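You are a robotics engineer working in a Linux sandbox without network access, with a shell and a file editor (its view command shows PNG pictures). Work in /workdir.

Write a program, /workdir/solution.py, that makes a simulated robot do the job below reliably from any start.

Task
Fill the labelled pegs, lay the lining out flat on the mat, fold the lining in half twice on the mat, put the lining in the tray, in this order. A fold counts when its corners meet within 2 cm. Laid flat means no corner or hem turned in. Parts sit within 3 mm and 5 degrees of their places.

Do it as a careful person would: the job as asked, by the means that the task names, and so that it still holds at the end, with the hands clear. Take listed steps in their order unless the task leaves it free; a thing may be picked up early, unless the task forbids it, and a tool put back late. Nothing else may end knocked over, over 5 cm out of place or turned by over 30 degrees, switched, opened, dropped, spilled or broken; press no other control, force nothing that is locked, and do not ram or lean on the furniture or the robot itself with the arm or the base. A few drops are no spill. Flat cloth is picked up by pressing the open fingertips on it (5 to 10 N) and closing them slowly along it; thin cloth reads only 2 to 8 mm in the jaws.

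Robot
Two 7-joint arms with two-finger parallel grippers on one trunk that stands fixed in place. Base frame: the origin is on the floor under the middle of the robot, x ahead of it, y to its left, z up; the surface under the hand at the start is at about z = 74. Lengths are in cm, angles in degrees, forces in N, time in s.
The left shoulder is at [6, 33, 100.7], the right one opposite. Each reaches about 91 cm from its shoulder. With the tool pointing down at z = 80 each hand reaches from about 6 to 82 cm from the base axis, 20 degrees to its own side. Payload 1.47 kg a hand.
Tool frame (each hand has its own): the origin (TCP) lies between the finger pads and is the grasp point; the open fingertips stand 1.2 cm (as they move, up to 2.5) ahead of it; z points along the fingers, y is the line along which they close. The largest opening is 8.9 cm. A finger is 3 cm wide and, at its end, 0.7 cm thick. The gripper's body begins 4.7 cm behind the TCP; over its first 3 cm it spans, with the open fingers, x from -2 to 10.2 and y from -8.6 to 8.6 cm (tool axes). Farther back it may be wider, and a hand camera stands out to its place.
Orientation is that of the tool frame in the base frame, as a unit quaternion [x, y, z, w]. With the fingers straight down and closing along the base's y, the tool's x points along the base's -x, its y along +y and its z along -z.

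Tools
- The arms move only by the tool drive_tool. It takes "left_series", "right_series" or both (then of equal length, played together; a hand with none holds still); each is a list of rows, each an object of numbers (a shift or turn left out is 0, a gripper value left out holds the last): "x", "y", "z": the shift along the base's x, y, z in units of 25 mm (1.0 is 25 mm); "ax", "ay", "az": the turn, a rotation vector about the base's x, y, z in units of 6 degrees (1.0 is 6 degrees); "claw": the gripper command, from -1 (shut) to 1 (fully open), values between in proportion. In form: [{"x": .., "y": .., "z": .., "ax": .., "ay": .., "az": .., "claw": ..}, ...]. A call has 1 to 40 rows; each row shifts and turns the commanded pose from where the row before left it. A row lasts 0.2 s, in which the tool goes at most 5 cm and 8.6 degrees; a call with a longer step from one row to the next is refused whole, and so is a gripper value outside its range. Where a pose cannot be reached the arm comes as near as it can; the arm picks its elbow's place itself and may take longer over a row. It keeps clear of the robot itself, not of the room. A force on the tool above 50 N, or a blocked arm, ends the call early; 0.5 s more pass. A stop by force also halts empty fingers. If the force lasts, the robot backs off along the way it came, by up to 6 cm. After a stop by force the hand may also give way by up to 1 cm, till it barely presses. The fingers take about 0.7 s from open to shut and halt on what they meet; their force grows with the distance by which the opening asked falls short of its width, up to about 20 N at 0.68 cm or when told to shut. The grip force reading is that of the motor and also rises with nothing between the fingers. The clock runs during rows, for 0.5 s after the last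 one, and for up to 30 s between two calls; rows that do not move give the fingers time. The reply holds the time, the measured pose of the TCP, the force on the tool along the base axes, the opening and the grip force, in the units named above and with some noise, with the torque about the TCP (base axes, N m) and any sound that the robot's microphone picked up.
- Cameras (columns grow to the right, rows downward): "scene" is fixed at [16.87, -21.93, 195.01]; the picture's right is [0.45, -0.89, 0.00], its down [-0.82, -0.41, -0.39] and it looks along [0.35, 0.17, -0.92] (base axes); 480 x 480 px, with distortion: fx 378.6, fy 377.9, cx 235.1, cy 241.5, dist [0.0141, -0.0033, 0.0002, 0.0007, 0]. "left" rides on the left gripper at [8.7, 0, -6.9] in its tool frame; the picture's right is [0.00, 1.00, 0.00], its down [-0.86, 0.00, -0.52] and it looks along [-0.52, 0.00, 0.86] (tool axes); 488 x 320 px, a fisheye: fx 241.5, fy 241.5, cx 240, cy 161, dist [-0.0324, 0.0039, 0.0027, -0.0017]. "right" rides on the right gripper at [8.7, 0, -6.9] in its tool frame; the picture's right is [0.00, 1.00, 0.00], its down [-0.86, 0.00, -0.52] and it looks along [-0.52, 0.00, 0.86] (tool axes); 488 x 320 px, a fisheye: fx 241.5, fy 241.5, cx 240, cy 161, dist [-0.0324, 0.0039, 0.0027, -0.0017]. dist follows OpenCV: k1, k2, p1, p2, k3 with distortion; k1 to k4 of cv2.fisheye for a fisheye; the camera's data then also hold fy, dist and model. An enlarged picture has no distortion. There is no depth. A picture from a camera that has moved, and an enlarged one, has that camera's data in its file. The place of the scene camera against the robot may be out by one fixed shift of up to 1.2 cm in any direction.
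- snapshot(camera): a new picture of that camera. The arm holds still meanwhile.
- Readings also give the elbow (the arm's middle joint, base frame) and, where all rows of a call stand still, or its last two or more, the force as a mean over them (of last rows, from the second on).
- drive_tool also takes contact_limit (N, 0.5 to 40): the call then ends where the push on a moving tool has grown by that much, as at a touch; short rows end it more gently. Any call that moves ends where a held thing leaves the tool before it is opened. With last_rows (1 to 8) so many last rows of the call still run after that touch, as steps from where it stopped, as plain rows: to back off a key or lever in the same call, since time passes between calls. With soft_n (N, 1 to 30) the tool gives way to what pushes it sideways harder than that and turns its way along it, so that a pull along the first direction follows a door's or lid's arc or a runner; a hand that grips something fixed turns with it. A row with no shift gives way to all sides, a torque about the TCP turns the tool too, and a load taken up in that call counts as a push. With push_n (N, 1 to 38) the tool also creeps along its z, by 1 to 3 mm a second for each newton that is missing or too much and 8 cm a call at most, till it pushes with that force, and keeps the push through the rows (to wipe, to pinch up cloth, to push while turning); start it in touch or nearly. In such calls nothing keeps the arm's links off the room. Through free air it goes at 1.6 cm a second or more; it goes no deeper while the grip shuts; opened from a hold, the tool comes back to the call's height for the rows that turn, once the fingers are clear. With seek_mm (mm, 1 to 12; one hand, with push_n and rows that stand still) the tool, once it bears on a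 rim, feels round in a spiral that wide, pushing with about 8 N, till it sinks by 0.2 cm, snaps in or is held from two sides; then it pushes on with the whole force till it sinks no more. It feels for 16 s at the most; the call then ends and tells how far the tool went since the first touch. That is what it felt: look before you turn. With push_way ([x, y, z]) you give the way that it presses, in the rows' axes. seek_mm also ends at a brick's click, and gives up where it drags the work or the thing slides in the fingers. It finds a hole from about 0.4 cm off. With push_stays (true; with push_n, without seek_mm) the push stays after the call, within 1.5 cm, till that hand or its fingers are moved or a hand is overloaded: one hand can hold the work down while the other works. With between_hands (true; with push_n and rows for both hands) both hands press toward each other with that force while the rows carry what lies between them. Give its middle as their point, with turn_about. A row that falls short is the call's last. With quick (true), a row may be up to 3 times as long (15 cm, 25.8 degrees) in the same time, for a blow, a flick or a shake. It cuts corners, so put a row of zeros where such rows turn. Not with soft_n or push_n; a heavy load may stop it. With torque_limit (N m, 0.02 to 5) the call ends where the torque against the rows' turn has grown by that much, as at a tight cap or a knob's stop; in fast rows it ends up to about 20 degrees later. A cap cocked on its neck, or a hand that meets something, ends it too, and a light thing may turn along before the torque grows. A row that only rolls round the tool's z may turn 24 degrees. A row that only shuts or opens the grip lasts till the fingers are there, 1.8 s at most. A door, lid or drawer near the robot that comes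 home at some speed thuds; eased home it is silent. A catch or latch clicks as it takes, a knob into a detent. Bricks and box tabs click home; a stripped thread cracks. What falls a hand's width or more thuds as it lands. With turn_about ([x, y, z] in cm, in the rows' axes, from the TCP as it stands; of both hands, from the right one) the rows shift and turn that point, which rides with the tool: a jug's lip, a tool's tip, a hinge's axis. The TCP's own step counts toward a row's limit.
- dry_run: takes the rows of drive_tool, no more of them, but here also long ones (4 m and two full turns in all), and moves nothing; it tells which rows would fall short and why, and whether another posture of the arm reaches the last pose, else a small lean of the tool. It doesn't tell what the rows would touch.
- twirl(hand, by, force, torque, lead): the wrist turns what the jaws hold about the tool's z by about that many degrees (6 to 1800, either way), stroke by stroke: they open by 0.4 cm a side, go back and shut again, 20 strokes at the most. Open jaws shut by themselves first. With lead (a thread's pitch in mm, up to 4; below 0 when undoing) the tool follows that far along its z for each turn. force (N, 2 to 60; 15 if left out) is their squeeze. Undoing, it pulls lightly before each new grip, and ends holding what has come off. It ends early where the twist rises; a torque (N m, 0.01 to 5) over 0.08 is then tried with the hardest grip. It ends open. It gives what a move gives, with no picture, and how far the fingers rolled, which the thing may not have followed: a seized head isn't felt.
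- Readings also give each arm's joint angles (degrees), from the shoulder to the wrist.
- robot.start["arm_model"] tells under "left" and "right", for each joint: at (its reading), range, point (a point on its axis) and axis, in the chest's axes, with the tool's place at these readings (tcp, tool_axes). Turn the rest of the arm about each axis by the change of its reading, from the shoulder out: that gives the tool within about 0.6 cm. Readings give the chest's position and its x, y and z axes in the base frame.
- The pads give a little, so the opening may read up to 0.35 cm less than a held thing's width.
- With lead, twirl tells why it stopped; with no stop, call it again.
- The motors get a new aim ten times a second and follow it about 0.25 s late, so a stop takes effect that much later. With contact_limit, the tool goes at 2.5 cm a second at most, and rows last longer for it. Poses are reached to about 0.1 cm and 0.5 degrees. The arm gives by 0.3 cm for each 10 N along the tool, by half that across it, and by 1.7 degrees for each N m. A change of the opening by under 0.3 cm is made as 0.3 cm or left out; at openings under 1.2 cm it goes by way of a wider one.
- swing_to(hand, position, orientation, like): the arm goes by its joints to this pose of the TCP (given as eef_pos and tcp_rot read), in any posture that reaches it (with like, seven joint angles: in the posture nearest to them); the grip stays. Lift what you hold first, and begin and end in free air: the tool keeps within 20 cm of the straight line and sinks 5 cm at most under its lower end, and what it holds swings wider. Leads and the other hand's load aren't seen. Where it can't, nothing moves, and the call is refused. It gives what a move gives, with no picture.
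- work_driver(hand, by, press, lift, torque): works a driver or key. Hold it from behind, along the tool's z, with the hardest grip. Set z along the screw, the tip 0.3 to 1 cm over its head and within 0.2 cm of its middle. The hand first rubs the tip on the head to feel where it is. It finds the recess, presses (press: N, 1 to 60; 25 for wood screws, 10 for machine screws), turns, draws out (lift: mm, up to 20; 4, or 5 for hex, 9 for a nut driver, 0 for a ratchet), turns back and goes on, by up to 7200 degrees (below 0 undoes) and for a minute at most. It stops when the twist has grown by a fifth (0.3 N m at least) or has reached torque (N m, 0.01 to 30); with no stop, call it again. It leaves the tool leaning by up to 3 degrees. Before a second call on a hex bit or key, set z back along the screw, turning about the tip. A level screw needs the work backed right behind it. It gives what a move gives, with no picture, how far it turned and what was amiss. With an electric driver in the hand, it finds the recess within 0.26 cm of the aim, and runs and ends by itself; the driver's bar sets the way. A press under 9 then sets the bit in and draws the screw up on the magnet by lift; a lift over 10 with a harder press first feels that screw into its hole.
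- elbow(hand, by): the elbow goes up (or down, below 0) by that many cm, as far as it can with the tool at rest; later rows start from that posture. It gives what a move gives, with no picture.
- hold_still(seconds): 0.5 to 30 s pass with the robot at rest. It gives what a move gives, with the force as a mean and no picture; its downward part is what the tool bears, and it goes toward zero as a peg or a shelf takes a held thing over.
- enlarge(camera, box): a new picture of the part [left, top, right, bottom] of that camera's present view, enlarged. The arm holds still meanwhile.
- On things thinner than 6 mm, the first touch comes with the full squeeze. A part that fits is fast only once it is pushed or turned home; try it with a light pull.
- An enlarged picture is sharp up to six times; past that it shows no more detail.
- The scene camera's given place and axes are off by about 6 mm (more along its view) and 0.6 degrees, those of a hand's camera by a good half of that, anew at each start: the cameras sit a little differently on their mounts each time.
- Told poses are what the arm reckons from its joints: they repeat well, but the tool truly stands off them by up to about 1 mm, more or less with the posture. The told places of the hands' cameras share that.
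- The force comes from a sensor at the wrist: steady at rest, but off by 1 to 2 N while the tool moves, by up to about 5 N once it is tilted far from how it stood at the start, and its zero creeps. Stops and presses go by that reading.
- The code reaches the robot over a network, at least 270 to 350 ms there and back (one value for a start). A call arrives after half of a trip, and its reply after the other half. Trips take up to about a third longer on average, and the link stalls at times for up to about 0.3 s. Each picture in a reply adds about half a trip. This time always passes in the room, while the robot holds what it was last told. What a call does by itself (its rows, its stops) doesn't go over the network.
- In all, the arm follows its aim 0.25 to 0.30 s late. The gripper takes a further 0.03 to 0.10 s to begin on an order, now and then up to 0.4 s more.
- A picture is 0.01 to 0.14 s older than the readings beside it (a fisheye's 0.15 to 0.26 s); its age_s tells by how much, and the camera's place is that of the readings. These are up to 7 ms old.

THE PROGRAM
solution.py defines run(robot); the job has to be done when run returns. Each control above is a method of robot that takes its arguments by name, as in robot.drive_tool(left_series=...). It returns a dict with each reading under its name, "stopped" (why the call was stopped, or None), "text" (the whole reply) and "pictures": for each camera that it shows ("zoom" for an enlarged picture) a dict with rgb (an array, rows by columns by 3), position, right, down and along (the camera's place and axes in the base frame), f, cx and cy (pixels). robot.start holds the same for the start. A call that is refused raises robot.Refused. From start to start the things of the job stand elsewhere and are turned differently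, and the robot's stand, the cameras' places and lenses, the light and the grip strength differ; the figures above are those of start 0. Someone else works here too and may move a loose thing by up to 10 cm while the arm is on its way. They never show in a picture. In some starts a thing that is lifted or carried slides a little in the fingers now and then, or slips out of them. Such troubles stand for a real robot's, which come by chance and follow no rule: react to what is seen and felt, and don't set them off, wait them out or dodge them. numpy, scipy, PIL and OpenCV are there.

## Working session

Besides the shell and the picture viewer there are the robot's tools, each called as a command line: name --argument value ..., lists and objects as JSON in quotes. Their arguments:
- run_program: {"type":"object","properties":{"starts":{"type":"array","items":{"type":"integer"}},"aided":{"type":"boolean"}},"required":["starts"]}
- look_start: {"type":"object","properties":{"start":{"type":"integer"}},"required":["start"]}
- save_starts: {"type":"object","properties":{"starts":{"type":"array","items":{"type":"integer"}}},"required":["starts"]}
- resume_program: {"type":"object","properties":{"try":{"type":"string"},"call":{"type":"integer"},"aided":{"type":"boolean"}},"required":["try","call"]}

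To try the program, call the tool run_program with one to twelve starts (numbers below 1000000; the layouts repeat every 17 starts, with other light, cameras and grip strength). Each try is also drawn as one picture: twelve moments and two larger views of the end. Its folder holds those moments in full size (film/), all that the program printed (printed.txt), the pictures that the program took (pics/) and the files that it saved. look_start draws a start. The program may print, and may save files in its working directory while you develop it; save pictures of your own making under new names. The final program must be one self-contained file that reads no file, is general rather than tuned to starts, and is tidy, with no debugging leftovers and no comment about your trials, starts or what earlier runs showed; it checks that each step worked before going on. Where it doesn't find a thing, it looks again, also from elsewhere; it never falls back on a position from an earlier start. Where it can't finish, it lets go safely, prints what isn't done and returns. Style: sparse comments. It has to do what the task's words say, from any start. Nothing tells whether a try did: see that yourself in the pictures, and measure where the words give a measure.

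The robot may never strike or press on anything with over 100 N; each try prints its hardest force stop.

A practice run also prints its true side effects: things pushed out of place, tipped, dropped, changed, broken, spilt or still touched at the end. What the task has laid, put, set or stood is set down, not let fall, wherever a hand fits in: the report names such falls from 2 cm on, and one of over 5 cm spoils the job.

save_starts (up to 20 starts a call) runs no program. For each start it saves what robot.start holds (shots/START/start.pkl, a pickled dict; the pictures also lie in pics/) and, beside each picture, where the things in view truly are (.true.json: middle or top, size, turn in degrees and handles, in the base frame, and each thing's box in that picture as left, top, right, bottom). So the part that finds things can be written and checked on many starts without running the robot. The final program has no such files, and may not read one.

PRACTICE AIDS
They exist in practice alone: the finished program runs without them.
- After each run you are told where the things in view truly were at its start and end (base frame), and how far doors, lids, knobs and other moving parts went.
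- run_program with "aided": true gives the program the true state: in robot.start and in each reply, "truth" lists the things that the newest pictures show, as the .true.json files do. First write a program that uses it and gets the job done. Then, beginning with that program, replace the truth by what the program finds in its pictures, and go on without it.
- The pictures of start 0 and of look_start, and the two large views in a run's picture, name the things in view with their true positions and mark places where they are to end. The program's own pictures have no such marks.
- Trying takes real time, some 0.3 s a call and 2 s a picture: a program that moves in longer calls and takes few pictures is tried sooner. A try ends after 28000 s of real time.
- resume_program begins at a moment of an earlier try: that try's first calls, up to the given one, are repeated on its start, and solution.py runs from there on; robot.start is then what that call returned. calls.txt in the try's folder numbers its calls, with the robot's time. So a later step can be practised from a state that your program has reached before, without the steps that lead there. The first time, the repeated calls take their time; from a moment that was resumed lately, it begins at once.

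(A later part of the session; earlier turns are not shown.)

```bash
cd /workdir/dev; cat p6_fold.py dbg.py e36.py e30.py; cat sum.sh build.sh
```

```text
# ---------------------------------------------------------------- folding the lining

LANE, RIM, OVERHANG, BITE, TIP = 45.0, 2.0, 2.6, 2.0, 2.3


def find_edge(arms, home):
    """The y of the table's left edge, which lies a rim's width beyond the mat."""
    found = []
    for turned in (False, True):
        picture = look_down(arms, "left", np.array([LANE, home[1] + 49]), 100, turned)
        plan = Plan(picture, picture["position"][:2], 16, TABLE, 0.1)
        green = ndimage.binary_opening(plan.masks["green"], iterations=3)
        found.append(np.median(np.where(green, plan.grid[..., 1], -np.inf).max(1)[100:220]))
    log('edge', found)
    return np.mean(found) + RIM


def measure(arms, hand, xy, z=112):
    """The outermost corners as the mean of two opposite views, which cancels the camera's errors."""
    return np.mean([outermost(Outline(look_down(arms, hand, np.asarray(xy), z, turned))) for turned in (False, True)], axis=0)


def sides_of(corners):
    return np.linalg.norm(corners - np.roll(corners, -1, 0), axis=1)


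def fold_first(arms, home):
    """Pinch a crest along the middle, lift it until both halves hang free and draw them out on the mat."""
    corners = measure(arms, "right", home)
    log('flat', str(corners).replace('\n', ''), sides_of(corners)); truth(arms, 'FLAT')
    right, left = corners[:2].mean(0), corners[2:].mean(0)
    way = unit(left - right)
    arms.holding = dict.fromkeys(HANDS, 0)
    pinch(arms, {"left": pose(left - 3 * way, TOUCH, bearing(way) + 180),
                 "right": pose(right + 3 * way, TOUCH, bearing(way) - 180)})
    gap, free = length(arms.at("left")[:2] - arms.at("right")[:2]), TABLE + 0.7 + SHORT / 2

    def stop(x, z, lean=0.0):
        return {hand: pose(home + [x, SIDE[hand] * gap / 2], z, 90 + 180 * SIDE[hand], [-lean, 0]) for hand in HANDS}

    bear(arms, {hand: raised(arms.at(hand), 8) for hand in HANDS}, stop(-12.5, free + 2), step=2.5)
    bear(arms, stop(-7, free - 0.7), stop(-0.5, free - 5.2, 14), stop(7, TABLE + 6, 35), stop(9.5, TABLE + 3.9, 35), step=2)
    arms.grip(dict.fromkeys(HANDS, 3))
    arms.holding.clear()
    arms.go(stop(12, TABLE + 8, 35), stop(9.5, TABLE + 14), step=2)
    truth(arms, 'FOLD1')


def slide(arms, spot, *stops):
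    """Press on the folded lining with the open left hand and slide it through these places and yaws."""
    land(arms, {"left": spot}, 7)
    z = arms.at("left")[2]
    rows = arms.rows([{"left": pose(xy, z, yaw)} for xy, yaw in stops], 1.5, 5.5)
    arms.play({"left": [{}] * 9 + rows["left"] + [{}]}, push_n=5)
    rep(arms, 'slid', ['left'])
    arms.lift(["left"], 5)


def long_way(corners):
    return unit(corners[2:].mean(0) - corners[:2].mean(0))


def slide_over_edge(arms, corners, edge, size):
    """Slide the folded lining until its left end overhangs the table's edge; returns that end and its direction."""
    end, way = corners[2:].mean(0), long_way(corners)
    for _ in range(3):
        start = end - (OVERHANG + 6.5) * way
        slide(arms, pose(start, TOUCH, bearing(way) + 90),
              ([LANE, min(start[1] + 6, edge - 6.5)], 180), ([LANE, edge - 6.5], 180))
        corners = measure(arms, "left", [LANE, edge + OVERHANG - size + 4], 106)
        way = long_way(corners)
        end = corners[:2].mean(0) + size * way
        log('piece', str(corners).replace('\n', ''), sides_of(corners), 'end', end); truth(arms, 'SLIDE')
        if abs(end[1] - edge - OVERHANG) < 0.7 and abs(bearing(way) - 90) < 4:
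            return end, way
    raise Failed("the lining does not slide to the table's edge")


def tips_at(xy, z, way, lean, side=1):
    """The pose with the fingertips at this point, closing along `way` and leaning along it."""
    p = pose(xy, z, bearing(way) + 90 * side, lean * way)
    p[:3] -= TIP * axes_of(p)[:, 2]
    return p


def take_by_faces(arms, end, way):
    def stop(out, z, lean=-75):
        return tips_at(end + out * way, TABLE + z, way, lean)

    arms.move("left", stop(3, 10, -30), stop(3, 0), width=4.4)
    rep(arms, 'before', ['left']); log(arms.at('left'), arms.reading['left_joint angles'])
    arms.call('enlarge', camera='left', box=[150, 70, 340, 260])
    arms.move("left", stop(0.5, -0.4), stop(-BITE, -0.1), step=0.6, contact_limit=4)
    arms.call('enlarge', camera='left', box=[150, 70, 340, 260])
    arms.grip({"left": 0}, 4)
    arms.holding = {"left": 0}
    rep(arms, 'faces', ['left'])
    arms.call('enlarge', camera='left', box=[150, 70, 340, 260])
    check_hold(arms)


def fold_second(arms, home, edge):
    """Carry the strip's left end over onto its right end."""
    end, way = slide_over_edge(arms, measure(arms, "left", home + [2, 16], 106), edge, LONG)
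    take_by_faces(arms, end, way)
    half = LONG / 2 - BITE

    def stop(run, z, lean):
        return {"left": tips_at(end - (BITE + run) * way, TABLE + z, way, lean)}

    bear(arms, stop(1, 4, -55), stop(half / 2, half / 2 + 1.5, -25), stop(half, half - 0.5, 0), step=2)
    rep(arms, 'apex', ['left']); arms.snap('scene'); arms.snap('left')
    bear(arms, stop(1.5 * half, half / 2 + 1.5, 25), stop(2 * half - 1.8, 4.5, 42), step=2)
    rep(arms, 'near', ['left']); arms.snap('scene'); arms.snap('left')
    bear(arms, stop(2 * half, 1.5, 45), step=1)
    rep(arms, 'down', ['left']); arms.snap('left')
    arms.grip({"left": 1.6})
    arms.holding.clear()
    arms.go(stop(2 * half + 3.5, 3.5, 45), stop(2 * half + 3.5, 12, 20), step=1.5)
    truth(arms, 'FOLD2')


def put_in_tray(arms, home, edge):
    """Turn the crest towards the tray, take it and draw the lining low over the tray's wall."""
    tray = find_tray(arms)
    corners = measure(arms, "left", [LANE, edge - 27], 100)
    spot, ready = [LANE, edge - 31], tray.place(-3.8, 32)
    slide(arms, pose(corners.mean(0), TOUCH, bearing(long_way(corners))), (spot, 110), (spot, 270), (ready, 270 + tray.yaw))
    truth(arms, 'TURNED')
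    corners = measure(arms, "right", ready - [0, 6], 100)
    crest, way = corners[:2].mean(0), long_way(corners)
    log('ready', str(corners).replace('\n', ''), sides_of(corners))
    arms.holding = {"right": 0}
    land(arms, {"right": pose(crest + 0.6 * way, TOUCH + 0.3, bearing(way) - 90)}, 4)
    arms.call('enlarge', camera='right', box=[150, 70, 340, 260])
    arms.play({"right": [{}] * 7 + claw_rows(4, 0, 6, 1.7 * way) + [{}]}, push_n=6)
    rep(arms, 'crest', ['right'])
    arms.call('enlarge', camera='right', box=[150, 70, 340, 260])

    def stop(y, z, lean):
        return {"right": tips_at(tray.place(-3.8, y), TABLE + z, tray.axes[1], lean, -1)}

    bear(arms, stop(21, 4, 20), stop(15, 6.5, 40), step=1.5)
    rep(arms, 'up', ['right']); arms.snap('right')
    bear(arms, stop(0, 6, 40), step=1.5)
    rep(arms, 'over', ['right']); arms.snap('right')
    bear(arms, stop(-6, 4.5, 35), stop(-8.5, 2.1, 30), step=1.5)
    rep(arms, 'laid', ['right']); arms.snap('right')
    arms.grip({"right": 2.4})
    arms.holding.clear()
    arms.go(stop(-10.5, 5.5, 30), stop(-11, 14, 10), step=1.5)
    see(arms, "right", tray.well, 100)
    truth(arms, 'TRAY')


import time as _t, pickle as _pk, builtins as _b
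np.set_printoptions(precision=1, suppress=True, linewidth=170)
_T0 = _t.time()
def log(*a):
    with open('log.txt', 'a') as f: _b.print(*a, file=f)
def lin(a):
    return [t for t in a.reading.get('truth', []) if t['name'] == 'lining']
def rep(a, tag='', hands=HANDS):
    o = a.reading
    s = ' '.join(f"{h[0]}{a.at(h)[:4]} F{a.force(h)} w{a.width(h)}/{o[h+'_finger_force']}" for h in hands)
    l = lin(a)
    log(f"[{tag}] t{o['time_s']} r{_t.time()-_T0:.0f} {s}", *( [str(l[0]['own_corners']).replace(' ',''), l[0]['lies_open']] if l else []))
_call = Arms.call
def _logged(self, name, **args):
    r = _call(self, name, **args)
    for line in r.get('text', '').split('\n'):
        if any(k in line for k in ('out of reach', 'sound', 'heard', 'microphone', 'stopped')) and 'as much as was asked' not in line:
            log('   !!', r.get('time_s'), line[:260])
    return r
Arms.call = _logged
def short(c): return {k: np.round(v, 2 if k == 'crooked' else 1).tolist() for k, v in c.items() if k not in ('sides', 'index', 'blunt')}
def truth(a, tag):
    l = lin(a)
    if not l: return log(tag, 'no truth')
    k = np.array(l[0]['own_corners'])
    g = [round(length(k[i] - k[j]), 1) for i, j in ((0, 1), (2, 3), (0, 3), (1, 2), (0, 2), (1, 3))]
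    log(tag, 't', a.reading['time_s'], 'gaps', g, 'open', l[0]['lies_open'], 'top', l[0]['top_z'], str(l[0]['own_corners']).replace(' ', ''))
def run(robot):
    a = arms = Arms(robot)
    t = a.reading['time_s']
    v = int(np.argmin([abs(t - x) for x in (553.3, 560.8, 561.2, 566.9, 567.3)]))
    class tray:
        axes = np.eye(2)
        well = np.array([37.6, -32.2])
        place = staticmethod(lambda x, y: np.array([41.0 + x, -32.2 + y]))
    crest, way = np.array([37.0, -10.05]), heading(89)
    arms.move('right', pose([40, -12], 95, 0), width=5)
    arms.holding = {"right": 0}
    def at(out, z, lean): return tips_at(crest + out * way, TABLE + z, way, lean, -1)
    if v in (0, 3):
        if v == 0:
            arms.go({'left': pose([41, 6], 86, 180, [0, -15]), 'right': at(-4, 6, 50)}, widths={'left': 3, 'right': 3.2})
            arms.move('left', pose([41, 6], TOUCH + 0.7, 180, [0, -15]))
            arms.play({'left': [{}] * 7}, push_n=4, push_stays=True)
        arms.move('right', at(-3, 6, 50), at(-1.5, 2.6, 50), width=3.2)
        arms.move('right', at(-1.5, 1.2, 50), step=0.3, contact_limit=2)
        z = arms.at('right')[2] + TIP * axes_of(arms.at('right'))[2, 2] - TABLE + 0.1
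        log('z', z)
        arms.call('enlarge', camera='right', box=[150, 70, 340, 260])
        arms.move('right', at(1.6, z, 50), at(2.8, z + 0.4, 50), step=0.4)
        arms.call('enlarge', camera='right', box=[150, 70, 340, 260])
        arms.grip({'right': 0}, 4)
        rep(arms, 'crest')
        arms.call('enlarge', camera='right', box=[150, 70, 340, 260])
        if v == 0:
            arms.lift(['left'], 6); arms.move('left', REST['left'])
        lean = 45
    else:
        bite = {1: 4.0, 2: 1.7, 4: 3.3}[v]
        w = bite + 1.4
        land(arms, {"right": pose(crest + (bite - w / 2) * way, TOUCH + 0.3, bearing(way) - 90)}, w)
        arms.play({"right": [{}] * 7 + claw_rows(w, 0, 6, (w / 2 - 0.3) * way) + [{}]}, push_n=6)
        rep(arms, 'crest', ['right'])
        arms.call('enlarge', camera='right', box=[150, 70, 340, 260])
        lean = 40 if v != 4 else 5
    def stop(y, z, lean):
        return {"right": tips_at(tray.place(-3.8, y), TABLE + z, tray.axes[1], lean, -1)}
    bear(arms, stop(21, 4, lean if v in (0, 3) else lean / 2), stop(15, 6, lean), step=1.5)
    rep(arms, 'up', ['right']); arms.snap('right')
    bear(arms, stop(0, 5.5, lean), step=1.5)
    rep(arms, 'over', ['right'])
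    lean = min(lean, 35)
    y = -7 if v in (1, 4) else -8.3
    bear(arms, stop(y + 2.5, 4, lean), stop(y, 2.0, lean), step=1.5)
    rep(arms, 'laid', ['right']); arms.snap('right')
    arms.grip({"right": 2.0})
    arms.holding.clear()
    arms.go(stop(y - 1.7, 5.5, lean), stop(-11, 14, 10), step=1.5)
    see(arms, "right", tray.well, 100)
    truth(arms, f'TRAY v{v}')
    print(open('log.txt').read()[-260:])
def run(robot):
    a = Arms(robot)
    try:
        tray = fill_pegs(a)
        home = np.array([40.0, tray.middle[1] + 36.5])
        middle, yaw = find_board(a)
        slide_board(a, middle, yaw, min(15, home[1] + 42 - middle[1]))
        log('CLOTH', a.reading['time_s'])
        lay_flat(a, home)
        put_in_tray(a, fold_second(a, home, fold_first(a, home)))
    except Failed as e:
        log('FAILED', e)
        print('FAILED', e)
        a.snap('scene')
    print(a.reading['time_s'], round(_t.time()-_T0))
#!/bin/bash
# sum.sh run start... : condensed cloth log
r=$1; shift
for s in "$@"; do echo "=== $s"; sed -n '/CLOTH/,$p' /workdir/runs/${r}_start$s/log.txt | grep -v -E '^\[(pinched|touched|released|trailed|taut|triangle|up|down|zip)|^   \{' | sed -E "s/'inward': \[[^]]*\], //; s/corners \[\[.*\]\] //; s/ r[0-9]+ / /; s/; the commanded pose is now the measured one//; s/out of reach, approached as far as the arm can: row [0-9]+//; s/'//g" | cut -c1-190; done
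#!/bin/bash
cd /workdir/dev; cat p1_core.py p2_clothsee.py p3_partsee.py p4_pegs.py p5_spread.py p6_fold.py dbg.py "$@" > ../solution.py; python3 -m py_compile ../solution.py
```

```bash
cd /workdir/dev; cat p3_partsee.py p4_pegs.py; cat off.py
```

```text
# ---------------------------------------------------------------- seeing the parts, the pegs and the board

DECK, PEG_TOP, PEG_RING = TABLE + 2.8, TABLE + 5.0, 1.3
FAR_LIMIT = 58.5
PARTS = {"black": dict(name="roll of webbing", radius=2.8, height=2.5, core=0.875),
         "teal": dict(name="roll of binding", radius=2.6, height=2.0, core=0.875),
         "red": dict(name="spool of thread", radius=1.7, height=5.0, core=1.7)}


class Plan:
    """A picture redrawn as seen from straight above, on one level, with its colours sorted."""

    def __init__(self, picture, middle, half, z, cell=0.1, light=135):
        self.picture, self.z, self.cell = picture, z, cell
        ticks = np.arange(-half, half + cell / 2, cell)
        self.grid = np.stack(np.meshgrid(middle[0] + ticks, middle[1] + ticks, indexing="ij"), -1)
        image = self.sample(self.grid)
        hue, sat, val = hsv_of(image)
        self.masks = dict(white=image.min(-1) > light,
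                          red=((hue > 330) | (hue < 10)) & (sat > 0.42) & (val > 0.15),
                          teal=(hue > 170) & (hue < 205) & (sat > 0.42),
                          black=(sat < 0.3) & (val > 0.02) & (val < 0.4),
                          green=(hue > 120) & (hue < 175) & (sat > 0.18),
                          blue=(hue > 208) & (hue < 250) & (sat > 0.28),
                          wood=(hue > 12) & (hue < 42) & (sat > 0.18) & (sat < 0.56) & (val > 0.36))
        self.near = self.grid[..., 0] < FAR_LIMIT

    def sample(self, points):
        spots = project(self.picture, np.dstack([points, np.full(points.shape[:2], self.z)])).astype(np.float32)
        return cv2.remap(self.picture["image"], spots[..., 0], spots[..., 1], cv2.INTER_LINEAR)

    def share(self, colour, inner, outer):
        """For each place, how much of a ring round it has this colour."""
        ticks = np.arange(-round(outer / self.cell), round(outer / self.cell) + 1) * self.cell
        radius = np.hypot(*np.meshgrid(ticks, ticks))
        ring = ((radius >= inner) & (radius <= outer)).astype(np.float32)
        return cv2.filter2D(self.masks[colour].astype(np.float32), -1, ring / ring.sum(),
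                            borderType=cv2.BORDER_CONSTANT)

    def best(self, score, least):
        score = score * self.near
        return self.grid[np.unravel_index(score.argmax(), score.shape)] if score.max() > least else None

    def circle(self, middle, radius):
        """The middle of the bright circle's outer edge, found from a guess."""
        ways = heading(np.arange(0, 360, 6)).T
        for span in (0.4, 0.25):
            radii = radius + np.linspace(-span, span, 41)
            light = self.sample(middle + ways[:, None] * radii[None, :, None]).min(-1)
            fall = -ndimage.gaussian_filter1d(light, 2.5, axis=1, order=1)
            clear = fall.max(1) > 0.5 * np.percentile(fall.max(1), 75)
            edge = (middle + ways * radii[fall.argmax(1), None])[clear]
            if len(edge) < 12:
                break
            fit = optimize.least_squares(lambda c: np.linalg.norm(edge - c[:2], axis=1) - c[2], [*middle, radius],
                                         loss="cauchy", f_scale=0.03).x
            middle, radius = fit[:2], fit[2]
        return middle

    def blobs(self, colour, least):
        """The points of each patch of this colour that covers so many square cm, the largest first."""
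        mask = ndimage.binary_opening(self.masks[colour] & self.near, iterations=max(1, round(0.3 / self.cell)))
        labels, _ = ndimage.label(mask)
        counts = np.bincount(labels[mask], minlength=2)
        return [self.grid[labels == k] for k in np.argsort(-counts) if counts[k] * self.cell ** 2 > least]


def box_round(points):
    """Middle, direction of the long side, and the two sides of the smallest box round these points."""
    middle, sides, angle = cv2.minAreaRect(points.astype(np.float32))
    return np.array(middle), angle + (90.0 if sides[0] < sides[1] else 0.0), max(sides), min(sides)


def find_top(picture, colour, near, half, top, light=135):
    """The middle of an upright part's top face, which is taken to be at this height."""
    plan = Plan(picture, near, half + 3, top, light=light)
    score = 1 - plan.share("white", 0, 0.3)
    if colour == "red":
        score *= plan.share("white", 0.75, 1.45) * (1 - plan.share("white", 2.1, 2.7))
    else:
        score *= np.minimum(plan.share("white", 0.55, 0.85) * 1.6, 1) * plan.share(colour, 1.2, 2.1)
    middle = plan.best(score, 0.7 if colour == "red" else 0.4)
    return None if middle is None else plan.circle(middle, PARTS[colour]["core"])


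def find_part(picture, colour, near, half, floor):
    """A part's place and, for a spool on its side, the direction of its axis."""
    middle = find_top(picture, colour, near, half, floor + PARTS[colour]["height"])
    if middle is not None:
        return dict(xy=middle, axis=None)
    thread = Plan(picture, near, half + 3, floor + 2.1).blobs("red", 8) if colour == "red" else []
    return dict(xy=thread[0].mean(0), axis=box_round(thread[0])[1]) if thread else None


def find_peg(picture, colour, near, half):
    """The foot of the empty peg on the disc of this colour."""
    plan = Plan(picture, near, half + 2.5, DECK)
    score = plan.share(colour, 0.5, 1.0) * plan.share("blue", 1.5, 2.3) ** 2
    middle = plan.best(score, 0.25)
    return None if middle is None else plan.circle(middle, PEG_RING)


def under(picture):
    return on_level(picture, np.array([243.0, 110.0]), TABLE)[:2]


class Tray:
    """The tray and its empty pegs in one picture. Its own x runs from its middle towards the pegs."""

    def __init__(self, picture):
        patches = Plan(picture, under(picture), 32, DECK, 0.2).blobs("blue", 400)
        if not patches:
            raise Failed("the tray is not in view")
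        self.middle, yaw, long, short = box_round(patches[0])
        if abs(long - 30) > 2.5 or abs(short - 25) > 2.5:
            raise Failed("the tray is not wholly in view")
        self.yaw = wrap(yaw, 180)
        self.axes = np.array([heading(self.yaw), heading(self.yaw + 90)])
        self.well = self.place(-3.8, 0)
        self.pegs = {}
        for colour, size in PARTS.items():
            xy = find_top(picture, colour, self.place(11.3, 0), 10, DECK + size["height"])
            if xy is None or min(length(xy - self.place(11.3, y)) for y in (-8.25, 0, 8.25)) > 0.9:
                self.pegs[colour] = find_peg(picture, colour, self.place(11.3, 0), 10)

    def place(self, x, y):
        return self.middle + np.array([x, y]) @ self.axes

    def level(self, points):
        """The height of what lies under these points."""
        x, y = np.moveaxis((points - self.middle) @ self.axes.T, -1, 0)
        return np.where((abs(x) < 15.2) & (abs(y) < 12.7) & ((abs(x + 3.8) > 10.4) | (abs(y) > 11.8)), DECK, TABLE + 0.6)


# ---------------------------------------------------------------- filling the pegs

REST = {"left": pose([39, 28], 100, 10, [-16, 0]), "right": pose([46, -38], 102, -12, [-16, 0])}
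PART_VIEWS = [("left", REST["left"]), ("right", pose([44, -10], 102, 0, [-16, 0])), ("right", REST["right"]),
              ("left", pose([52, 38], 104, 15, [-8, 0]))]
TRAY_VIEWS = [REST["right"], pose([50, -28], 106, -5, [-16, 0]), pose([48, -48], 106, -25, [-14, 5])]
SIGHT = 9.5
PEG_YAW = -40.0


def look_from(arms, hand, view):
    arms.go({hand: view, OTHER[hand]: REST[OTHER[hand]]}, widths={hand: FULL_OPEN})
    return arms.snap(hand)


def find_tray(arms):
    for view in TRAY_VIEWS:
        try:
            return Tray(look_from(arms, "right", view))
        except Failed:
            continue
    raise Failed("the tray is not in view")


def locate(arms, colour):
    """The part of this colour, and the others that the same picture shows."""
    for hand, view in PART_VIEWS:
        picture = look_from(arms, hand, view)
        parts = {each: find_part(picture, each, under(picture), 24, TABLE + 0.6) for each in PARTS}
        if parts[colour]:
            return parts.pop(colour), {each: part for each, part in parts.items() if part}
    raise Failed(f"the {PARTS[colour]['name']} is not in view")


def grasps(arms, hand, colour, part, others, tray):
    """The poses in which this hand can take the part with its fingers clear of the tray, the best first."""
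    xy, size = part["xy"], PARTS[colour]
    floor = float(tray.level(xy))
    if part["axis"] is None:
        z = floor + max(2.6, size["height"] - 1.6)
        poses = [pose(xy, z, middle_yaw(hand, xy) + turn) for turn in range(-165, 166, 5)]
    else:
        poses = [pose(xy, floor + 2.4, yaw, 15 * heading(yaw)) for yaw in yaw_choices(hand, xy, part["axis"])]
    prints = np.array([(x, side * (size["radius"] + y)) for x in (-1.5, 0, 1.5) for y in (0.5, 1.3, 2.1)
                       for side in (-1, 1)])

    def is_clear(p):
        return tray.level(xy + prints @ [heading(p[3]), heading(p[3] + 90)]).max() < max(p[2] - 2.3, floor + 0.1)

    def cost(p):
        camera, jaws = xy - 10 * heading(p[3]), (size["radius"] + 4) * heading(p[3] + 90)
        room = min([gap_to_line(other["xy"], xy - jaws, xy + jaws) - 4.5 for other in others.values()] + [1.5])
        return -room + 0.2 * max(0, 20 - length(camera - SHOULDER[hand][:2])) + abs(p[3] - arms.at(hand)[3]) / 200

    return sorted((p for p in poses if reaches(hand, p) and is_clear(p)), key=cost)


def set_down(arms, hand, z):
    arms.move(hand, np.r_[arms.at(hand)[:2], z, arms.at(hand)[3:]], step=0.4, contact_limit=3)


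def holds(arms, hand, colour):
    return abs(arms.width(hand) - 2 * PARTS[colour]["radius"]) < 0.7


def carry(arms, hand, colour, *poses):
    if arms.move(hand, *poses, step=3)["stopped"] or not holds(arms, hand, colour):
        raise Failed(f"the {PARTS[colour]['name']} slipped out")


def take(arms, hand, colour, grasp, rise):
    """Go down over the part with the jaws a little wider than it, grip it and lift it."""
    arms.move(hand, raised(grasp, 3.5))
    if arms.move(hand, grasp, step=0.5, contact_limit=4)["stopped"]:
        arms.lift([hand], 0.5)
    if arms.at(hand)[2] > grasp[2] + 1.3:
        raise Failed("something is under the fingers")
    arms.grip({hand: 2 * PARTS[colour]["radius"] - 1.2}, 4)
    arms.grip({hand: 0})
    carry(arms, hand, colour, raised(grasp, rise))


def slide_clear(arms, xy, tray):
    """Draw a part away from the tray's walls with the fingertips on top of it."""
    way = unit(tray.well - xy) * (1 if max(abs(tray.axes @ (xy - tray.middle)) - [15, 12.5]) < 0 else -1)
    arms.go({"right": pose(xy, TABLE + 10, PEG_YAW), "left": REST["left"]}, widths={"right": 0})
    set_down(arms, "right", TABLE + 3.5)
    arms.play({"right": [{"x": way[0] / 4, "y": way[1] / 4}] * 8}, push_n=2)
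    arms.lift(["right"], 8)


def stand_on_mat(arms, colour, tray):
    """Bring the part to a free spot that the right hand reaches, stand it there and return that spot."""
    part, others = locate(arms, colour)
    size = PARTS[colour]
    spot = np.array([41.0, max(-6.0, tray.middle[1] + 27)])
    hand = "left" if part["xy"][1] > spot[1] - 10 else "right"
    for _ in range(4):
        choices = grasps(arms, hand, colour, part, others, tray)
        if not choices and length(part["xy"] - tray.middle) < 24:
            slide_clear(arms, part["xy"], tray)
        for grasp in choices[::max(1, len(choices) // 6)][:3]:
            arms.go({hand: raised(grasp, 9), OTHER[hand]: REST[OTHER[hand]]}, widths={hand: 2 * size["radius"] + 2.6})
            if arms.is_at(hand, raised(grasp, 9)):
                break
        else:
            raise Failed(f"the {size['name']} is out of reach")
        before, part = part, find_part(arms.snap(hand), colour, part["xy"], 11, float(tray.level(part["xy"])))
        if part is None:
            raise Failed(f"the {size['name']} has gone")
        lying = part["axis"] is not None
        if length(part["xy"] - before["xy"]) < 1.5 and lying == (before["axis"] is not None):
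            break
    grasp[:2] = part["xy"]
    log('part', colour, part, grasp)
    standing = [other["xy"] for each, other in others.items() if each == "red" and other["axis"] is None]
    take(arms, hand, colour, grasp, 6.5 if any(gap_to_line(xy, part["xy"], spot) < 9 for xy in standing) else 4.2)
    rep(arms, 'taken', [hand])
    z = arms.at(hand)[2]
    if lying:
        yaw = middle_yaw(hand, spot) + 90 * SIDE[hand]
        carry(arms, hand, colour, pose(spot, z, yaw, 15 * heading(yaw)), pose(spot, TABLE + 5, yaw, -75 * heading(yaw)))
    else:
        yaw = min(yaw_choices(hand, spot, grasp[3], 30, 160), key=lambda y: abs(y - grasp[3]))
        carry(arms, hand, colour, pose(spot, z, yaw), pose(spot, grasp[2] + 1, yaw))
    rep(arms, 'carried', [hand]); log(arms.at(hand), arms.reading[hand + '_joint angles'])
    set_down(arms, hand, TABLE + 1.8)
    rep(arms, 'set', [hand])
    arms.grip({hand: 2 * size["radius"] + 2.6}, 2)
    arms.lift([hand], 9)
    if lying:
        arms.move(hand, pose(spot, 92, yaw))
    return spot


def sight(arms, xy, z, find):
    """Bring the right hand straight over what `find` shows; the same view each time cancels the camera's errors."""
    for _ in range(3):
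        arms.go({"right": pose(xy, z + SIGHT, PEG_YAW), "left": REST["left"]})
        picture = arms.snap("right")
        before, xy = xy, find(picture, xy)
        if xy is None:
            break
        if length(xy - before) < 1.2:
            return xy, picture
    raise Failed("it is not where it was seen")


def put_on_peg(arms, colour, spot, tray):
    size = PARTS[colour]
    top = TABLE + size["height"]
    if tray.pegs[colour] is None:
        raise Failed(f"the peg for the {size['name']} is hidden")
    xy, _ = sight(arms, spot, top, lambda picture, near: find_top(picture, colour, near, 11, top))
    grasp = pose(xy, max(TABLE + 2.6, top - 1), PEG_YAW)
    arms.grip({"right": 2 * size["radius"] + 2.6})
    take(arms, "right", colour, grasp, 4.2)
    rep(arms, 'regrip', ['right'])
    carry(arms, "right", colour, pose(tray.place(0, 0), grasp[2] + 4.2, PEG_YAW),
          pose(tray.pegs[colour] + 5 * unit(tray.middle - tray.pegs[colour]), DECK + SIGHT, PEG_YAW))
    peg, picture = sight(arms, tray.pegs[colour], DECK, lambda picture, near: find_peg(picture, colour, near, 11))
    here, across = arms.at("right"), heading(PEG_YAW + 90)
    held = find_top(picture, colour, here[:2], 0.5, here[2] + top - grasp[2], 80) if colour != "red" else None
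    if held is not None:
        arms.squint = (held - here[:2]) @ across
    log('squint', held is not None, round(arms.squint * 10, 1))
    seat = pose(peg - arms.squint * across, grasp[2] + DECK - TABLE, PEG_YAW)
    carry(arms, "right", colour, raised(seat, PEG_TOP - DECK + 1.2))
    set_down(arms, "right", seat[2] - 1)
    log('over seat', round(arms.at('right')[2] - seat[2], 2), arms.force('right'))
    for options in (dict(push_n=8), dict(push_n=6, seek_mm=5)):
        if arms.at("right")[2] > seat[2] + (1.4 if "seek_mm" in options else 0.2):
            arms.play({"right": [{}] * 8}, **options)
            log(options, 'over seat', round(arms.at('right')[2] - seat[2], 2), arms.force('right'))
    if arms.at("right")[2] > seat[2] + 1.4:
        carry(arms, "right", colour, raised(arms.at("right"), 1.5), pose(tray.middle, seat[2] + 3, PEG_YAW),
              pose(spot, grasp[2] + 4.2, PEG_YAW))
        raise Failed(f"the {size['name']} does not go on its peg")
    arms.grip({"right": 2 * size["radius"] + 1.6}, 2)
    arms.lift(["right"], 7)


def let_go(arms):
    """Set down whatever the hands hold, open them and raise them."""
    for hand in HANDS:
        if arms.reading[hand + "_finger_force"] > 5 and arms.width(hand) > 1.5:
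            set_down(arms, hand, TABLE + 1.8)
        arms.grip({hand: min(FULL_OPEN, arms.width(hand) + 2.5)})
        arms.lift([hand], max(0.0, 88 - arms.at(hand)[2]))


def fill_pegs(arms):
    tries = dict.fromkeys(PARTS, 10)
    while True:
        tray = find_tray(arms)
        colour = next((colour for colour in tray.pegs if tries[colour]), None)
        if colour is None:
            break
        tries[colour] -= 1
        try:
            put_on_peg(arms, colour, stand_on_mat(arms, colour, tray), tray)
        except Failed as trouble:
            log('TROUBLE', trouble)
            let_go(arms)
    if tray.pegs:
        raise Failed("not on the pegs: " + ", ".join(PARTS[colour]["name"] for colour in tray.pegs))
    return tray
import json, glob, sys, os, numpy as np, cv2
np.set_printoptions(precision=2, suppress=True, linewidth=170)
def load(p):
    d=json.load(open(p[:-4]+'.json'))
    d=dict(d); d['rgb']=cv2.imread(p)[...,::-1].copy()
    for k in ('position','right','down','along'): d[k]=np.array(d[k],float)
    return d
def boot(*files):
    g={}
    exec('\n'.join(open('/workdir/dev/'+f).read() for f in files), g); return g
```

```bash
cd /workdir; cat runs/060_start4/log.txt | tail -20; ls runs | tail -30; ls shots | head -30; cat shots/4/pics/000_scene.true.json 2>/dev/null | head -c 3000
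```

```text
[crest] t570.2 r36 r[37.1 -8.6 76.8 -0.7] F[-1.  -2.2  7.6] w0.48/28.4 [[45.3,8.9,74.3],[45.8,8.6,74.3],[45.4,8.5,74.1],[45.2,8.9,74.6]] 0.24
[up] t573.5 r55 r[ 37.1 -18.7  81.5  -0.1] F[-0.2 -0.4 -0.3] w0.45/27.7 [[44.7,-0.7,74.3],[45.2,-1.0,74.3],[44.8,-1.1,74.1],[44.6,-0.8,74.6]] 0.22
[over] t577.0 r76 r[ 37.2 -33.7  81.3  -0.2] F[-0.3  0.1  0.2] w0.45/27.7 [[45.1,-16.5,74.7],[45.6,-16.6,74.6],[45.2,-17.1,74.1],[45.2,-16.1,75.7]] 0.23
[laid] t579.3 r91 r[ 37.2 -41.8  77.8   0.5] F[-0.5  0.3  0.2] w0.45/28.1 [[44.7,-21.9,74.8],[45.2,-22.1,74.7],[44.8,-22.0,74.6],[44.8,-22.2,75.1]] 0.25
TRAY v2 t 586.6 gaps [0.5, 0.5, 0.4, 0.4, 0.2, 0.6] open 0.26 top 76.7 [[44.7,-21.9,74.8],[45.2,-22.1,74.7],[44.8,-22.0,74.6],[44.8,-22.1,75.1]]
047_start12
047_start3
047_start4
047_start5
047_start7
047_start8
047_start9
048_start3
049_start0
049_start1
049_start11
049_start12
049_start3
049_start4
049_start5
049_start7
049_start8
049_start9
050_start4
051_start4
052_start4
053_start4
054_start4
055_start4
056_start4
057_start4
058_start4
059_start4
060_start4
061_start4
0
1
10
11
12
13
14
15
16
2
3
4
5
6
7
8
9
{"time_s": 0.0, "things": [{"name": "spool of red thread", "centre": [26.7, 31.0, 77.3], "size": [3.4, 3.4, 5.0], "yaw": 154.0, "tilt": 0, "foot_top_z": [74.8, 79.8], "box": [39, 170, 58, 192]}, {"name": "roll of teal binding", "centre": [32.2, 24.8, 75.8], "size": [5.2, 5.2, 2.0], "yaw": 177.0, "tilt": 0, "foot_top_z": [74.8, 76.8], "box": [67, 182, 89, 201]}, {"name": "roll of black webbing", "centre": [35.0, 35.3, 75.8], "size": [5.6, 5.6, 2.5], "yaw": -101.0, "tilt": 12, "foot_top_z": [73.9, 77.7], "box": [62, 156, 84, 175]}, {"name": "lining", "centre": [48.8, 28.2, 76.0], "corners": [[41.0, 32.8, 75.4], [39.2, 22.3, 75.5], [62.5, 22.7, 75.1], [50.2, 40.6, 74.1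]], "top_z": 81.8, "own_corners": [[46.3, 34.2, 74.1], [39.2, 22.3, 75.5], [59.5, 27.4, 74.1], [50.2, 40.6, 74.1]], "lies_open": 0.27, "box": [96, 143, 181, 190]}, {"name": "mat", "top": [54.5, 2.0, 74.0], "size": [104.0, 64.0], "yaw": -90.0}, {"name": "tray", "top": [37.7, -32.0, 74.5], "size": [24.0, 21.3], "yaw": -90.0}, {"name": "trimmings board", "centre": [30.0, 35.5, 74.4], "size": [24.0, 7.5, 0.8], "yaw": -90.0, "tilt": 0, "foot_top_z": [74.0, 74.8], "box": [39, 147, 77, 207]}, {"name": "tray", "centre": [41.5, -32.0, 76.5], "size": [25.0, 30.0, 5.0], "yaw": -90.0, "tilt": 0, "foot_top_z": [74.0, 79.0], "box": [129, 263, 309, 425]}, {"name": "leaflet", "centre": [75.9, -5.5, 87.3], "size": [42.0, 19.3, 26.5], "yaw": -78.0, "tilt": 0, "foot_top_z": [74.0, 100.5], "box": [197, 74, 375, 266]}]}
```

```bash
cd /workdir; for s in 0 1 3 4 5 7 8 9 11 12; do grep -B1 -A1 CLOTH runs/049_start$s/log.txt | cut -c1-100 | tr '\n' ' '; echo; done; dev/sum.sh 051 4; dev/sum.sh 050 4
```

```text
over seat -0.07 [ 0.2 -0.2  0.5] CLOTH 247.3 [LOOK] t254.4 r237  [[54.2,32.3,74.1],[47.8,23.9,75.5],[66.3,27.6,74.1],[61.6,40.4,74.1]] 0.24 
over seat -0.11 [-0.6 -0.3  1.4] CLOTH 188.3 [LOOK] t194.5 r184  [[51.1,24.7,74.1],[47.3,11.3,76.0],[65.6,21.2,74.1],[57.8,33.4,74.1]] 0.25 
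over seat -0.04 [-0.3  0.   0.2] CLOTH 230.2 [LOOK] t236.6 r194  [[46.0,21.7,74.1],[41.8,11.9,75.5],[58.5,20.6,74.1],[52.6,33.5,74.1]] 0.28 
{'push_n': 8} over seat 0.27 [-3.1 -0.4  7.4] CLOTH 235.4 [LOOK] t242.2 r223  [[46.3,34.2,74.1],[39.2,22.3,75.5],[59.5,27.4,74.1],[50.2,40.6,74.1]] 0.27 
over seat 0.05 [-0.7 -0.3  0.7] CLOTH 175.4 [LOOK] t182.1 r174  [[47.2,23.8,74.1],[44.7,9.4,75.7],[61.7,19.9,74.1],[51.0,29.6,74.1]] 0.26 
{'push_n': 8} over seat 0.35 [-1.7  1.3  0.7] CLOTH 180.1 [LOOK] t187.0 r191  [[54.8,20.4,74.1],[49.1,11.4,75.3],[68.8,13.7,74.1],[61.6,31.1,74.1]] 0.26 
over seat -0.04 [ 0.8 -0.5  0.3] CLOTH 177.3 [LOOK] t183.2 r154  [[50.8,27.0,74.1],[45.5,14.3,75.6],[64.7,20.9,74.1],[58.5,33.0,74.1]] 0.26 
{'push_n': 8} over seat -0.02 [-1.   0.2  2.8] CLOTH 253.2 [LOOK] t259.8 r225  [[55.3,31.5,74.1],[49.2,21.6,75.4],[68.2,28.7,74.1],[64.6,42.1,74.1]] 0.3 
over seat -0.01 [0.  0.2 0.5] CLOTH 297.1 [LOOK] t304.2 r274  [[46.6,25.4,74.1],[41.3,15.2,75.6],[58.1,24.5,74.1],[51.8,36.3,74.1]] 0.23 
over seat -0.08 [-0.3 -0.2  0.4] CLOTH 196.4 [LOOK] t202.1 r208  [[45.5,28.2,74.1],[41.6,17.0,75.8],[57.6,23.8,74.1],[54.3,35.5,74.1]] 0.22 
=== 4
CLOTH 437.8
[LOOK] t445.6  [[31.2,27.3,74.1],[27.2,-12.0,74.1],[56.8,-13.9,74.4],[57.2,24.6,74.1]] 0.84
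  share 0.841 off [1.9 1.4 3.7 3.1] plain 4 [11, 78, 17, 13, 5]
SMOOTH
pair (2, 0)
[stretched] t461.3 l[ 55.3  22.6  76.5 270. ] F[ 0.1 -0.6  2.9] w0.0/22.3 r[ 24.9 -13.4  76.6 -90.1] F[1.3 1.  4.5] w0.0/23.1 [[27.1,23.8,74.2],[24.0,-14.8,74.0],[56.6,-14.1,74.5],[57.1,25.6
[LOOK] t470.4  [[27.0,23.8,74.2],[24.3,-14.7,74.1],[56.6,-14.1,74.4],[56.8,25.4,74.1]] 0.92
  share 0.921 off [0.4 1.2 1.1 2.5] plain 4 [9, 6, 9, 91, 6]
SMOOTH
pair (3, 1)
   !! 486.8 stopped in row 16 (left hand): the arm was blocked
[stretched] t486.8 l[ 27.4  19.4  77.6 269.6] F[0.1 0.7 0.2] w0.0/23.0 r[ 55.5 -13.3  76.6 -90.3] F[-0.1  0.2  0.7] w0.0/23.0 [[26.2,24.1,74.1],[24.4,-14.6,74.1],[57.1,-14.9,74.1],[57.9,24.9
[LOOK] t496.0  [[26.2,24.1,74.1],[24.4,-14.6,74.1],[57.0,-14.8,74.5],[57.9,24.9,74.1]] 0.96
  share 0.962 off [0.4 0.6 0.4 1.4] plain 4 [10, 6, 10, 6]
SMOOTH
pair (3, 1)
   !! 512.4 stopped in row 16 (left hand): the arm was blocked
[stretched] t512.4 l[ 27.1  19.9  77.2 269.8] F[0.4 0.3 0.1] w0.0/22.9 r[ 55.6 -13.4  76.6 -89.9] F[-0.4  0.5  1.1] w0.0/23.2 [[26.0,24.2,74.1],[24.4,-14.7,74.1],[57.2,-14.9,74.1],[58.0,24.8
[LOOK] t522.8  [[26.0,24.2,74.1],[24.4,-14.6,74.1],[57.0,-14.8,74.5],[58.0,24.8,74.1]] 0.97
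  share 0.971 off [0.4 0.5 0.2 1.1] plain 4 [8, 11, 10, 5]
COMB
[hang] t543.7 l[ 19.1  20.1 106.  269.7] F[0.3 0.6 0.2] w0.19/24.8 r[ 19.1 -11.2 106.  -90. ] F[-0.1  0.1 -0.2] w0.26/27.5 [[17.8,23.4,77.2],[18.3,-14.5,77.3],[20.7,-14.2,100.5],[19.9,25.1,1
[low] t545.8 l[ 19.   20.2  89.9 270.2] F[0.2 0.9 0. ] w0.19/24.2 r[ 19.  -11.1  90.  -89.8] F[-0.3  0.1 -0.3] w0.26/28.2 [[19.5,23.6,61.1],[20.4,-14.7,61.4],[20.8,-14.1,84.6],[20.0,25.1,84.
[drawn] t550.1 l[ 49.2  20.   81.3 270.1] F[0.1 0.3 0.3] w0.19/24.6 r[ 49.2 -11.1  81.5 -90.2] F[-0.2  0.1 -0.4] w0.26/27.6 [[24.6,24.6,74.1],[24.5,-14.8,74.1],[50.6,-14.1,75.9],[50.1,24.9,7
FAILED the lining does not lie flat
=== 4
CLOTH 391.8
[hang] t422.8 l[ 18.9  19.9 105.9 269.8] F[ 0.4  0.4 -0.3] w0.19/28.1 r[ 19.1 -10.9 105.9 -90. ] F[ 0.1  0.3 -0.4] w0.26/27.5 [[14.9,24.8,77.7],[16.6,-14.4,77.4],[20.9,-14.3,100.7],[20.5,24.
[low] t424.9 l[ 19.1  19.9  90.1 270.3] F[-0.3  0.6  0.2] w0.19/27.3 r[ 19.  -10.9  90.1 -89.9] F[-0.1  0.3 -0.3] w0.26/27.6 [[16.8,24.9,61.6],[18.0,-14.4,61.5],[20.9,-14.3,84.9],[20.7,24.8,
[drawn] t429.4 l[ 49.2  19.9  81.3 269.8] F[-0.1  0.5  0.5] w0.19/27.7 r[ 49.2 -11.   81.3 -90. ] F[-0.4  0.1 -0.3] w0.26/27.9 [[24.6,25.3,74.1],[24.5,-14.3,74.1],[50.9,-14.4,76.2],[50.6,24.
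[LOOK] t445.4  [[31.2,27.3,74.1],[27.2,-12.0,74.1],[56.8,-13.9,74.4],[57.2,24.6,74.1]] 0.84
  share 0.839 off [1.8 1.4 3.8 3.2] plain 4 [6, 82, 6, 13, 6]
COMB
[hang] t467.5 l[ 19.   19.5 106.  269.8] F[-0.1 -0.8  0.3] w0.19/28.4 r[ 19.  -10.5 106.  -90.2] F[-0.1  1.3 -0.2] w0.26/28.3 [[15.7,24.4,77.5],[17.8,-14.6,78.5],[21.6,-13.9,102.8],[21.8,24.
[low] t469.6 l[ 19.1  19.5  90.  269.8] F[ 0.  -0.3  0.2] w0.19/28.3 r[ 19.  -10.5  90.  -90.2] F[-0.3  1.1  0. ] w0.26/27.9 [[18.1,24.2,61.3],[19.8,-14.7,62.6],[21.6,-13.9,86.8],[22.0,23.9,
[drawn] t473.9 l[ 49.1  19.5  81.4 269.8] F[0.1 0.  0.2] w0.19/27.7 r[ 49.2 -10.5  81.4 -89.8] F[-0.2  0.6 -0.1] w0.26/27.6 [[25.1,24.6,74.2],[26.0,-14.9,74.1],[51.6,-13.9,78.0],[52.0,23.9,7
[LOOK] t490.7  [[33.9,27.3,74.2],[30.4,-12.2,74.1],[56.2,-13.4,75.0],[56.7,24.7,74.9]] 0.74
  share 0.747 off [3.4 3.1 5.1 4.7] plain 4 [12, 10, 91, 7, 6]
COMB
[hang] t515.8 l[ 18.9  19.9 106.1 270.1] F[0.2 0.4 0.1] w0.32/12.0 r[ 19.  -10.8 106.  -89.6] F[-0.3  0.1 -0.5] w1.15/26.7 [[14.4,23.8,88.2],[19.7,-7.7,79.1],[20.5,-14.2,101.1],[21.3,24.4,10
[low] t517.9 l[ 19.   19.8  90.  270.1] F[0.3 0.7 0.3] w0.32/11.6 r[ 19.  -10.8  90.  -90.1] F[-0.1  0.2 -0.4] w1.15/26.7 [[13.2,23.0,74.1],[21.0,-8.0,63.2],[20.6,-14.2,85.3],[21.3,24.3,84.7
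[drawn] t522.3 l[ 49.2  19.8  81.3 270. ] F[0.  0.4 0.2] w0.32/11.3 r[ 49.2 -10.8  81.4 -90.1] F[-0.2  0.1 -0.4] w1.15/25.8 [[37.3,29.7,74.4],[25.5,-8.2,74.1],[50.5,-14.3,76.5],[51.5,24.3,76
[LOOK] t539.7  [[39.5,30.5,74.3],[28.3,-7.7,74.1],[55.9,-13.7,75.1],[55.7,24.4,74.1]] 0.7
  share 0.698 off [3.3 1.2 8.8 6.8] plain 4 [8, 72, 9, 89, 17, 113, 85, 4]
COMB
[hang] t565.1 l[ 19.   19.6 106.  269.9] F[0.  0.5 0.2] w0.35/27.8 r[ 19.  -10.6 106.  -90.2] F[-0.3  0.1 -0.2] w0.29/27.4 [[17.5,29.1,92.6],[18.3,-8.5,84.1],[21.0,-13.6,100.3],[21.4,24.6,10
[low] t567.2 l[ 19.1  19.6  90.  269.9] F[0.4 0.2 0.2] w0.35/27.9 r[ 19.  -10.6  90.  -90.1] F[-0.2  0.2 -0.5] w0.29/27.5 [[16.1,28.9,76.7],[17.4,-8.5,68.1],[21.1,-13.5,84.3],[21.5,24.6,84.8
[drawn] t571.8 l[ 49.2  19.6  81.3 269.8] F[0.  0.6 0.1] w0.35/27.2 r[ 49.1 -10.5  81.3 -89.8] F[-0.4  0.  -0.1] w0.29/28.1 [[40.2,30.4,74.1],[30.3,-8.2,74.1],[51.1,-13.5,75.5],[51.7,24.6,76
[LOOK] t588.0  [[42.6,31.6,74.4],[29.6,-5.9,74.1],[54.3,-13.9,74.5],[56.9,24.5,74.1]] 0.63
  share 0.637 off [4.5 2.3 9.7 7.5] plain 4 [72, 18, 13, 114, 44, 7, 5]
OPEN
corner {tip: [29.0, -6.7], angle: 89.2, crooked: 0.04, runs: [12.2, 12.2]} 5
tail {tip: [52.5, 4.7], angle: 91.1, crooked: 0.04, runs: [5.8, 7.2]} 7
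gap 47.9
hem gap 31.2
[LOOK] t704.6  [[54.0,-15.1,74.1],[53.9,24.5,74.1],[25.6,21.7,74.2],[27.0,-15.1,74.7]] 0.82
  share 0.817 off [2.8 2.9 2.1 3.1] plain 3 [68, 24, 6, 85, 37]
COMB
[hang] t731.2 l[ 19.   20.2 106.  269.9] F[0.1 0.4 0.3] w0.19/26.4 r[ 19.  -11.2 106.  -90.2] F[-0.6  0.  -0.3] w0.26/24.0 [[20.3,-14.6,99.0],[23.1,23.5,100.8],[21.2,24.8,80.6],[19.2,-14.4,7
[low] t733.4 l[ 19.   20.2  90.  269.8] F[0.  0.6 0.2] w0.19/26.4 r[ 19.  -11.2  90.1 -90. ] F[-0.4 -0.2  0. ] w0.26/24.4 [[20.2,-14.6,83.0],[23.1,23.6,84.8],[20.0,25.0,64.5],[19.1,-14.4,63.
[drawn] t737.7 l[ 49.2  20.1  81.5 270.2] F[0.2 0.4 0. ] w0.19/26.1 r[ 49.1 -11.2  81.3 -90. ] F[-0.5 -0.2 -0.1] w0.26/24.2 [[49.8,-14.5,74.2],[53.4,23.5,76.3],[25.8,24.6,74.2],[25.9,-15.0,7
[LOOK] t754.6  [[56.1,-14.6,74.1],[54.6,24.6,74.1],[28.2,23.0,74.2],[31.1,-16.3,74.1]] 0.8
  share 0.808 off [3.9 3.9 3.1 3.1] plain 4 [12, 89, 30, 15, 8]
COMB
   !! 775.6 stopped in row 2 (right hand): the held thing left the tool
TROUBLE the lining is not in the fingers
FAILED the lining does not lie flat
```

```bash
cd /workdir/dev; grep -l "76.9\|sweep" e*.py lib*.py old_*.py; grep -n -B12 -A10 "76\.9" $(grep -l "76\.9" e*.py | head -2) | cut -c1-200 | head -80; ls ../runs/049_start0 ../runs/049_start0/pics | head -80
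```

```text
e16.py
e3.py
e6.py
e7.py
e16.py-7-    def st(w,h,box=None):
e16.py-8-        log(w,a.at(h)[2],a.width(h),a.reading[h+'_finger_force'],(K(a)-k0)[:,0],lin(a)[0]['top_z'])
e16.py-9-        if box: a.call('enlarge',camera=h,box=box)
e16.py-10-    h='right'
e16.py-11-    for d,W,E in ((17.5,4.4,2.0),(12,4.4,2.0),(7,4.4,2.0)):
e16.py-12-        p=pose(c-d*left_of(u),79.5,y-270)
e16.py-13-        a.move(h,p,raised(p,-2.6),width=W)
e16.py-14-        a.play({h:[{}]*3+ramp(np.linspace(W,E,4)[1:])}, push_n=12)
e16.py-15-        st(d,h)
e16.py-16-        lift(a,[h],0.8)
e16.py-17-        a.grip({h:W}); lift(a,[h],2.5)
e16.py-18-    W=4.4
e16.py:19:    land(a,{'left':pose(c-2.5*left_of(u),0,y+270),'right':pose(c-16.5*left_of(u),0,y-270)},{h:W for h in HANDS},z=76.9)
e16.py-20-    a.play({h:[{}]*3+ramp(np.linspace(W,2,4)[1:]) for h in HANDS}, push_n=12)
e16.py-21-    st('tent','left',[175,110,315,250])
e16.py-22-    a.play({h:ramp(np.linspace(2,0,3)[1:])+[{}] for h in HANDS}, push_n=8)
e16.py-23-    st('shut','left',[175,110,315,250]); rep(a)
e16.py-24-    P={h:a.at(h) for h in HANDS}
e16.py-25-    def S(dx,z,l=0): return {h:np.r_[p[0]+dx,p[1],z,p[3],l,0] for h,p in P.items()}
e16.py-26-    a.go(S(0,85),S(-10,94),step=2.5)
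e16.py-27-    rep(a,'up')
e16.py-28-    a.go(S(-10,91.5),S(-4,90),S(3,85),S(10,79),S(12,77.5),step=2)
e16.py-29-    rep(a,'down')
--
e3.py-92-    a.move('left', raised(a.at('left'), 8))
e3.py-93-    o = view(a, 'left', [40, yc + 5], 100)
e3.py-94-    rep(a, 'diag')
e3.py-95-    A = a.at('right')[:2]
e3.py-96-    for c in o.corners(): log(short(c), length(c['tip'] - A))
e3.py-97-    c = min(o.corners(), key=lambda c: abs(length(c['tip'] - A) - 38) + 0.2 * abs(c['angle'] - 90))
e3.py-98-    pinch(a, 'left', c, final=-45)
e3.py-99-    yc = edge + 21
e3.py-100-    gap = stretch(a, [58, yc], 110, 45) - 0.5
e3.py-101-    log('gap', gap)
e3.py-102-    a.call('hold_still', seconds=1)
e3.py-103-    a.snap('scene')
e3.py:104:    a.go(pair(a, [40, yc], gap, 90, 45), pair(a, [27, yc], gap, 78, 45), pair(a, [25.5, yc], gap, 76.9, 45), step=2)
e3.py-105-    rep(a, 'laid')
e3.py-106-    a.grip({'left': 3, 'right': 3}, 3)
e3.py-107-    a.go({h: raised(a.at(h), 6) for h in HANDS})
e3.py-108-    a.move('left', pose([35, 35], 100, 20))
e3.py-109-    o = view(a, 'right', [42, yc], 112)
e3.py-110-    rep(a, 'flat')
e3.py-111-    log(o.area)
e3.py-112-    for c in o.corners(): log(short(c))
e3.py-113-    print(open('log.txt').read()[-600:])
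../runs/049_start0:
calls.txt
film
film.png
log.txt
pics
printed.txt
solution.py

../runs/049_start0/pics:
000_left.json
000_left.png
000_right.json
000_right.png
000_scene.json
000_scene.png
002_right.json
002_right.png
005_left.json
005_left.png
007_left.json
007_left.png
022_right.json
022_right.png
039_right.json
039_right.png
041_left.json
041_left.png
043_right.json
043_right.png
046_right.json
046_right.png
062_right.json
062_right.png
074_right.json
074_right.png
081_right.json
081_right.png
083_left.json
083_left.png
086_left.json
086_left.png
100_right.json
100_right.png
111_right.json
111_right.png
118_right.json
118_right.png
120_left.json
120_left.png
122_left.json
122_left.png
137_right.json
137_right.png
139_right.json
139_right.png
149_right.json
149_right.png
156_right.json
156_right.png
158_left.json
158_left.png
167_right.json
167_right.png
170_left.json
170_left.png
179_right.json
179_right.png
194_left.json
194_left.png
208_right.json
208_right.png
209_zoom.json
209_zoom.png
220_right.json
220_right.png
233_left.json
233_left.png
248_right.json
248_right.png
```

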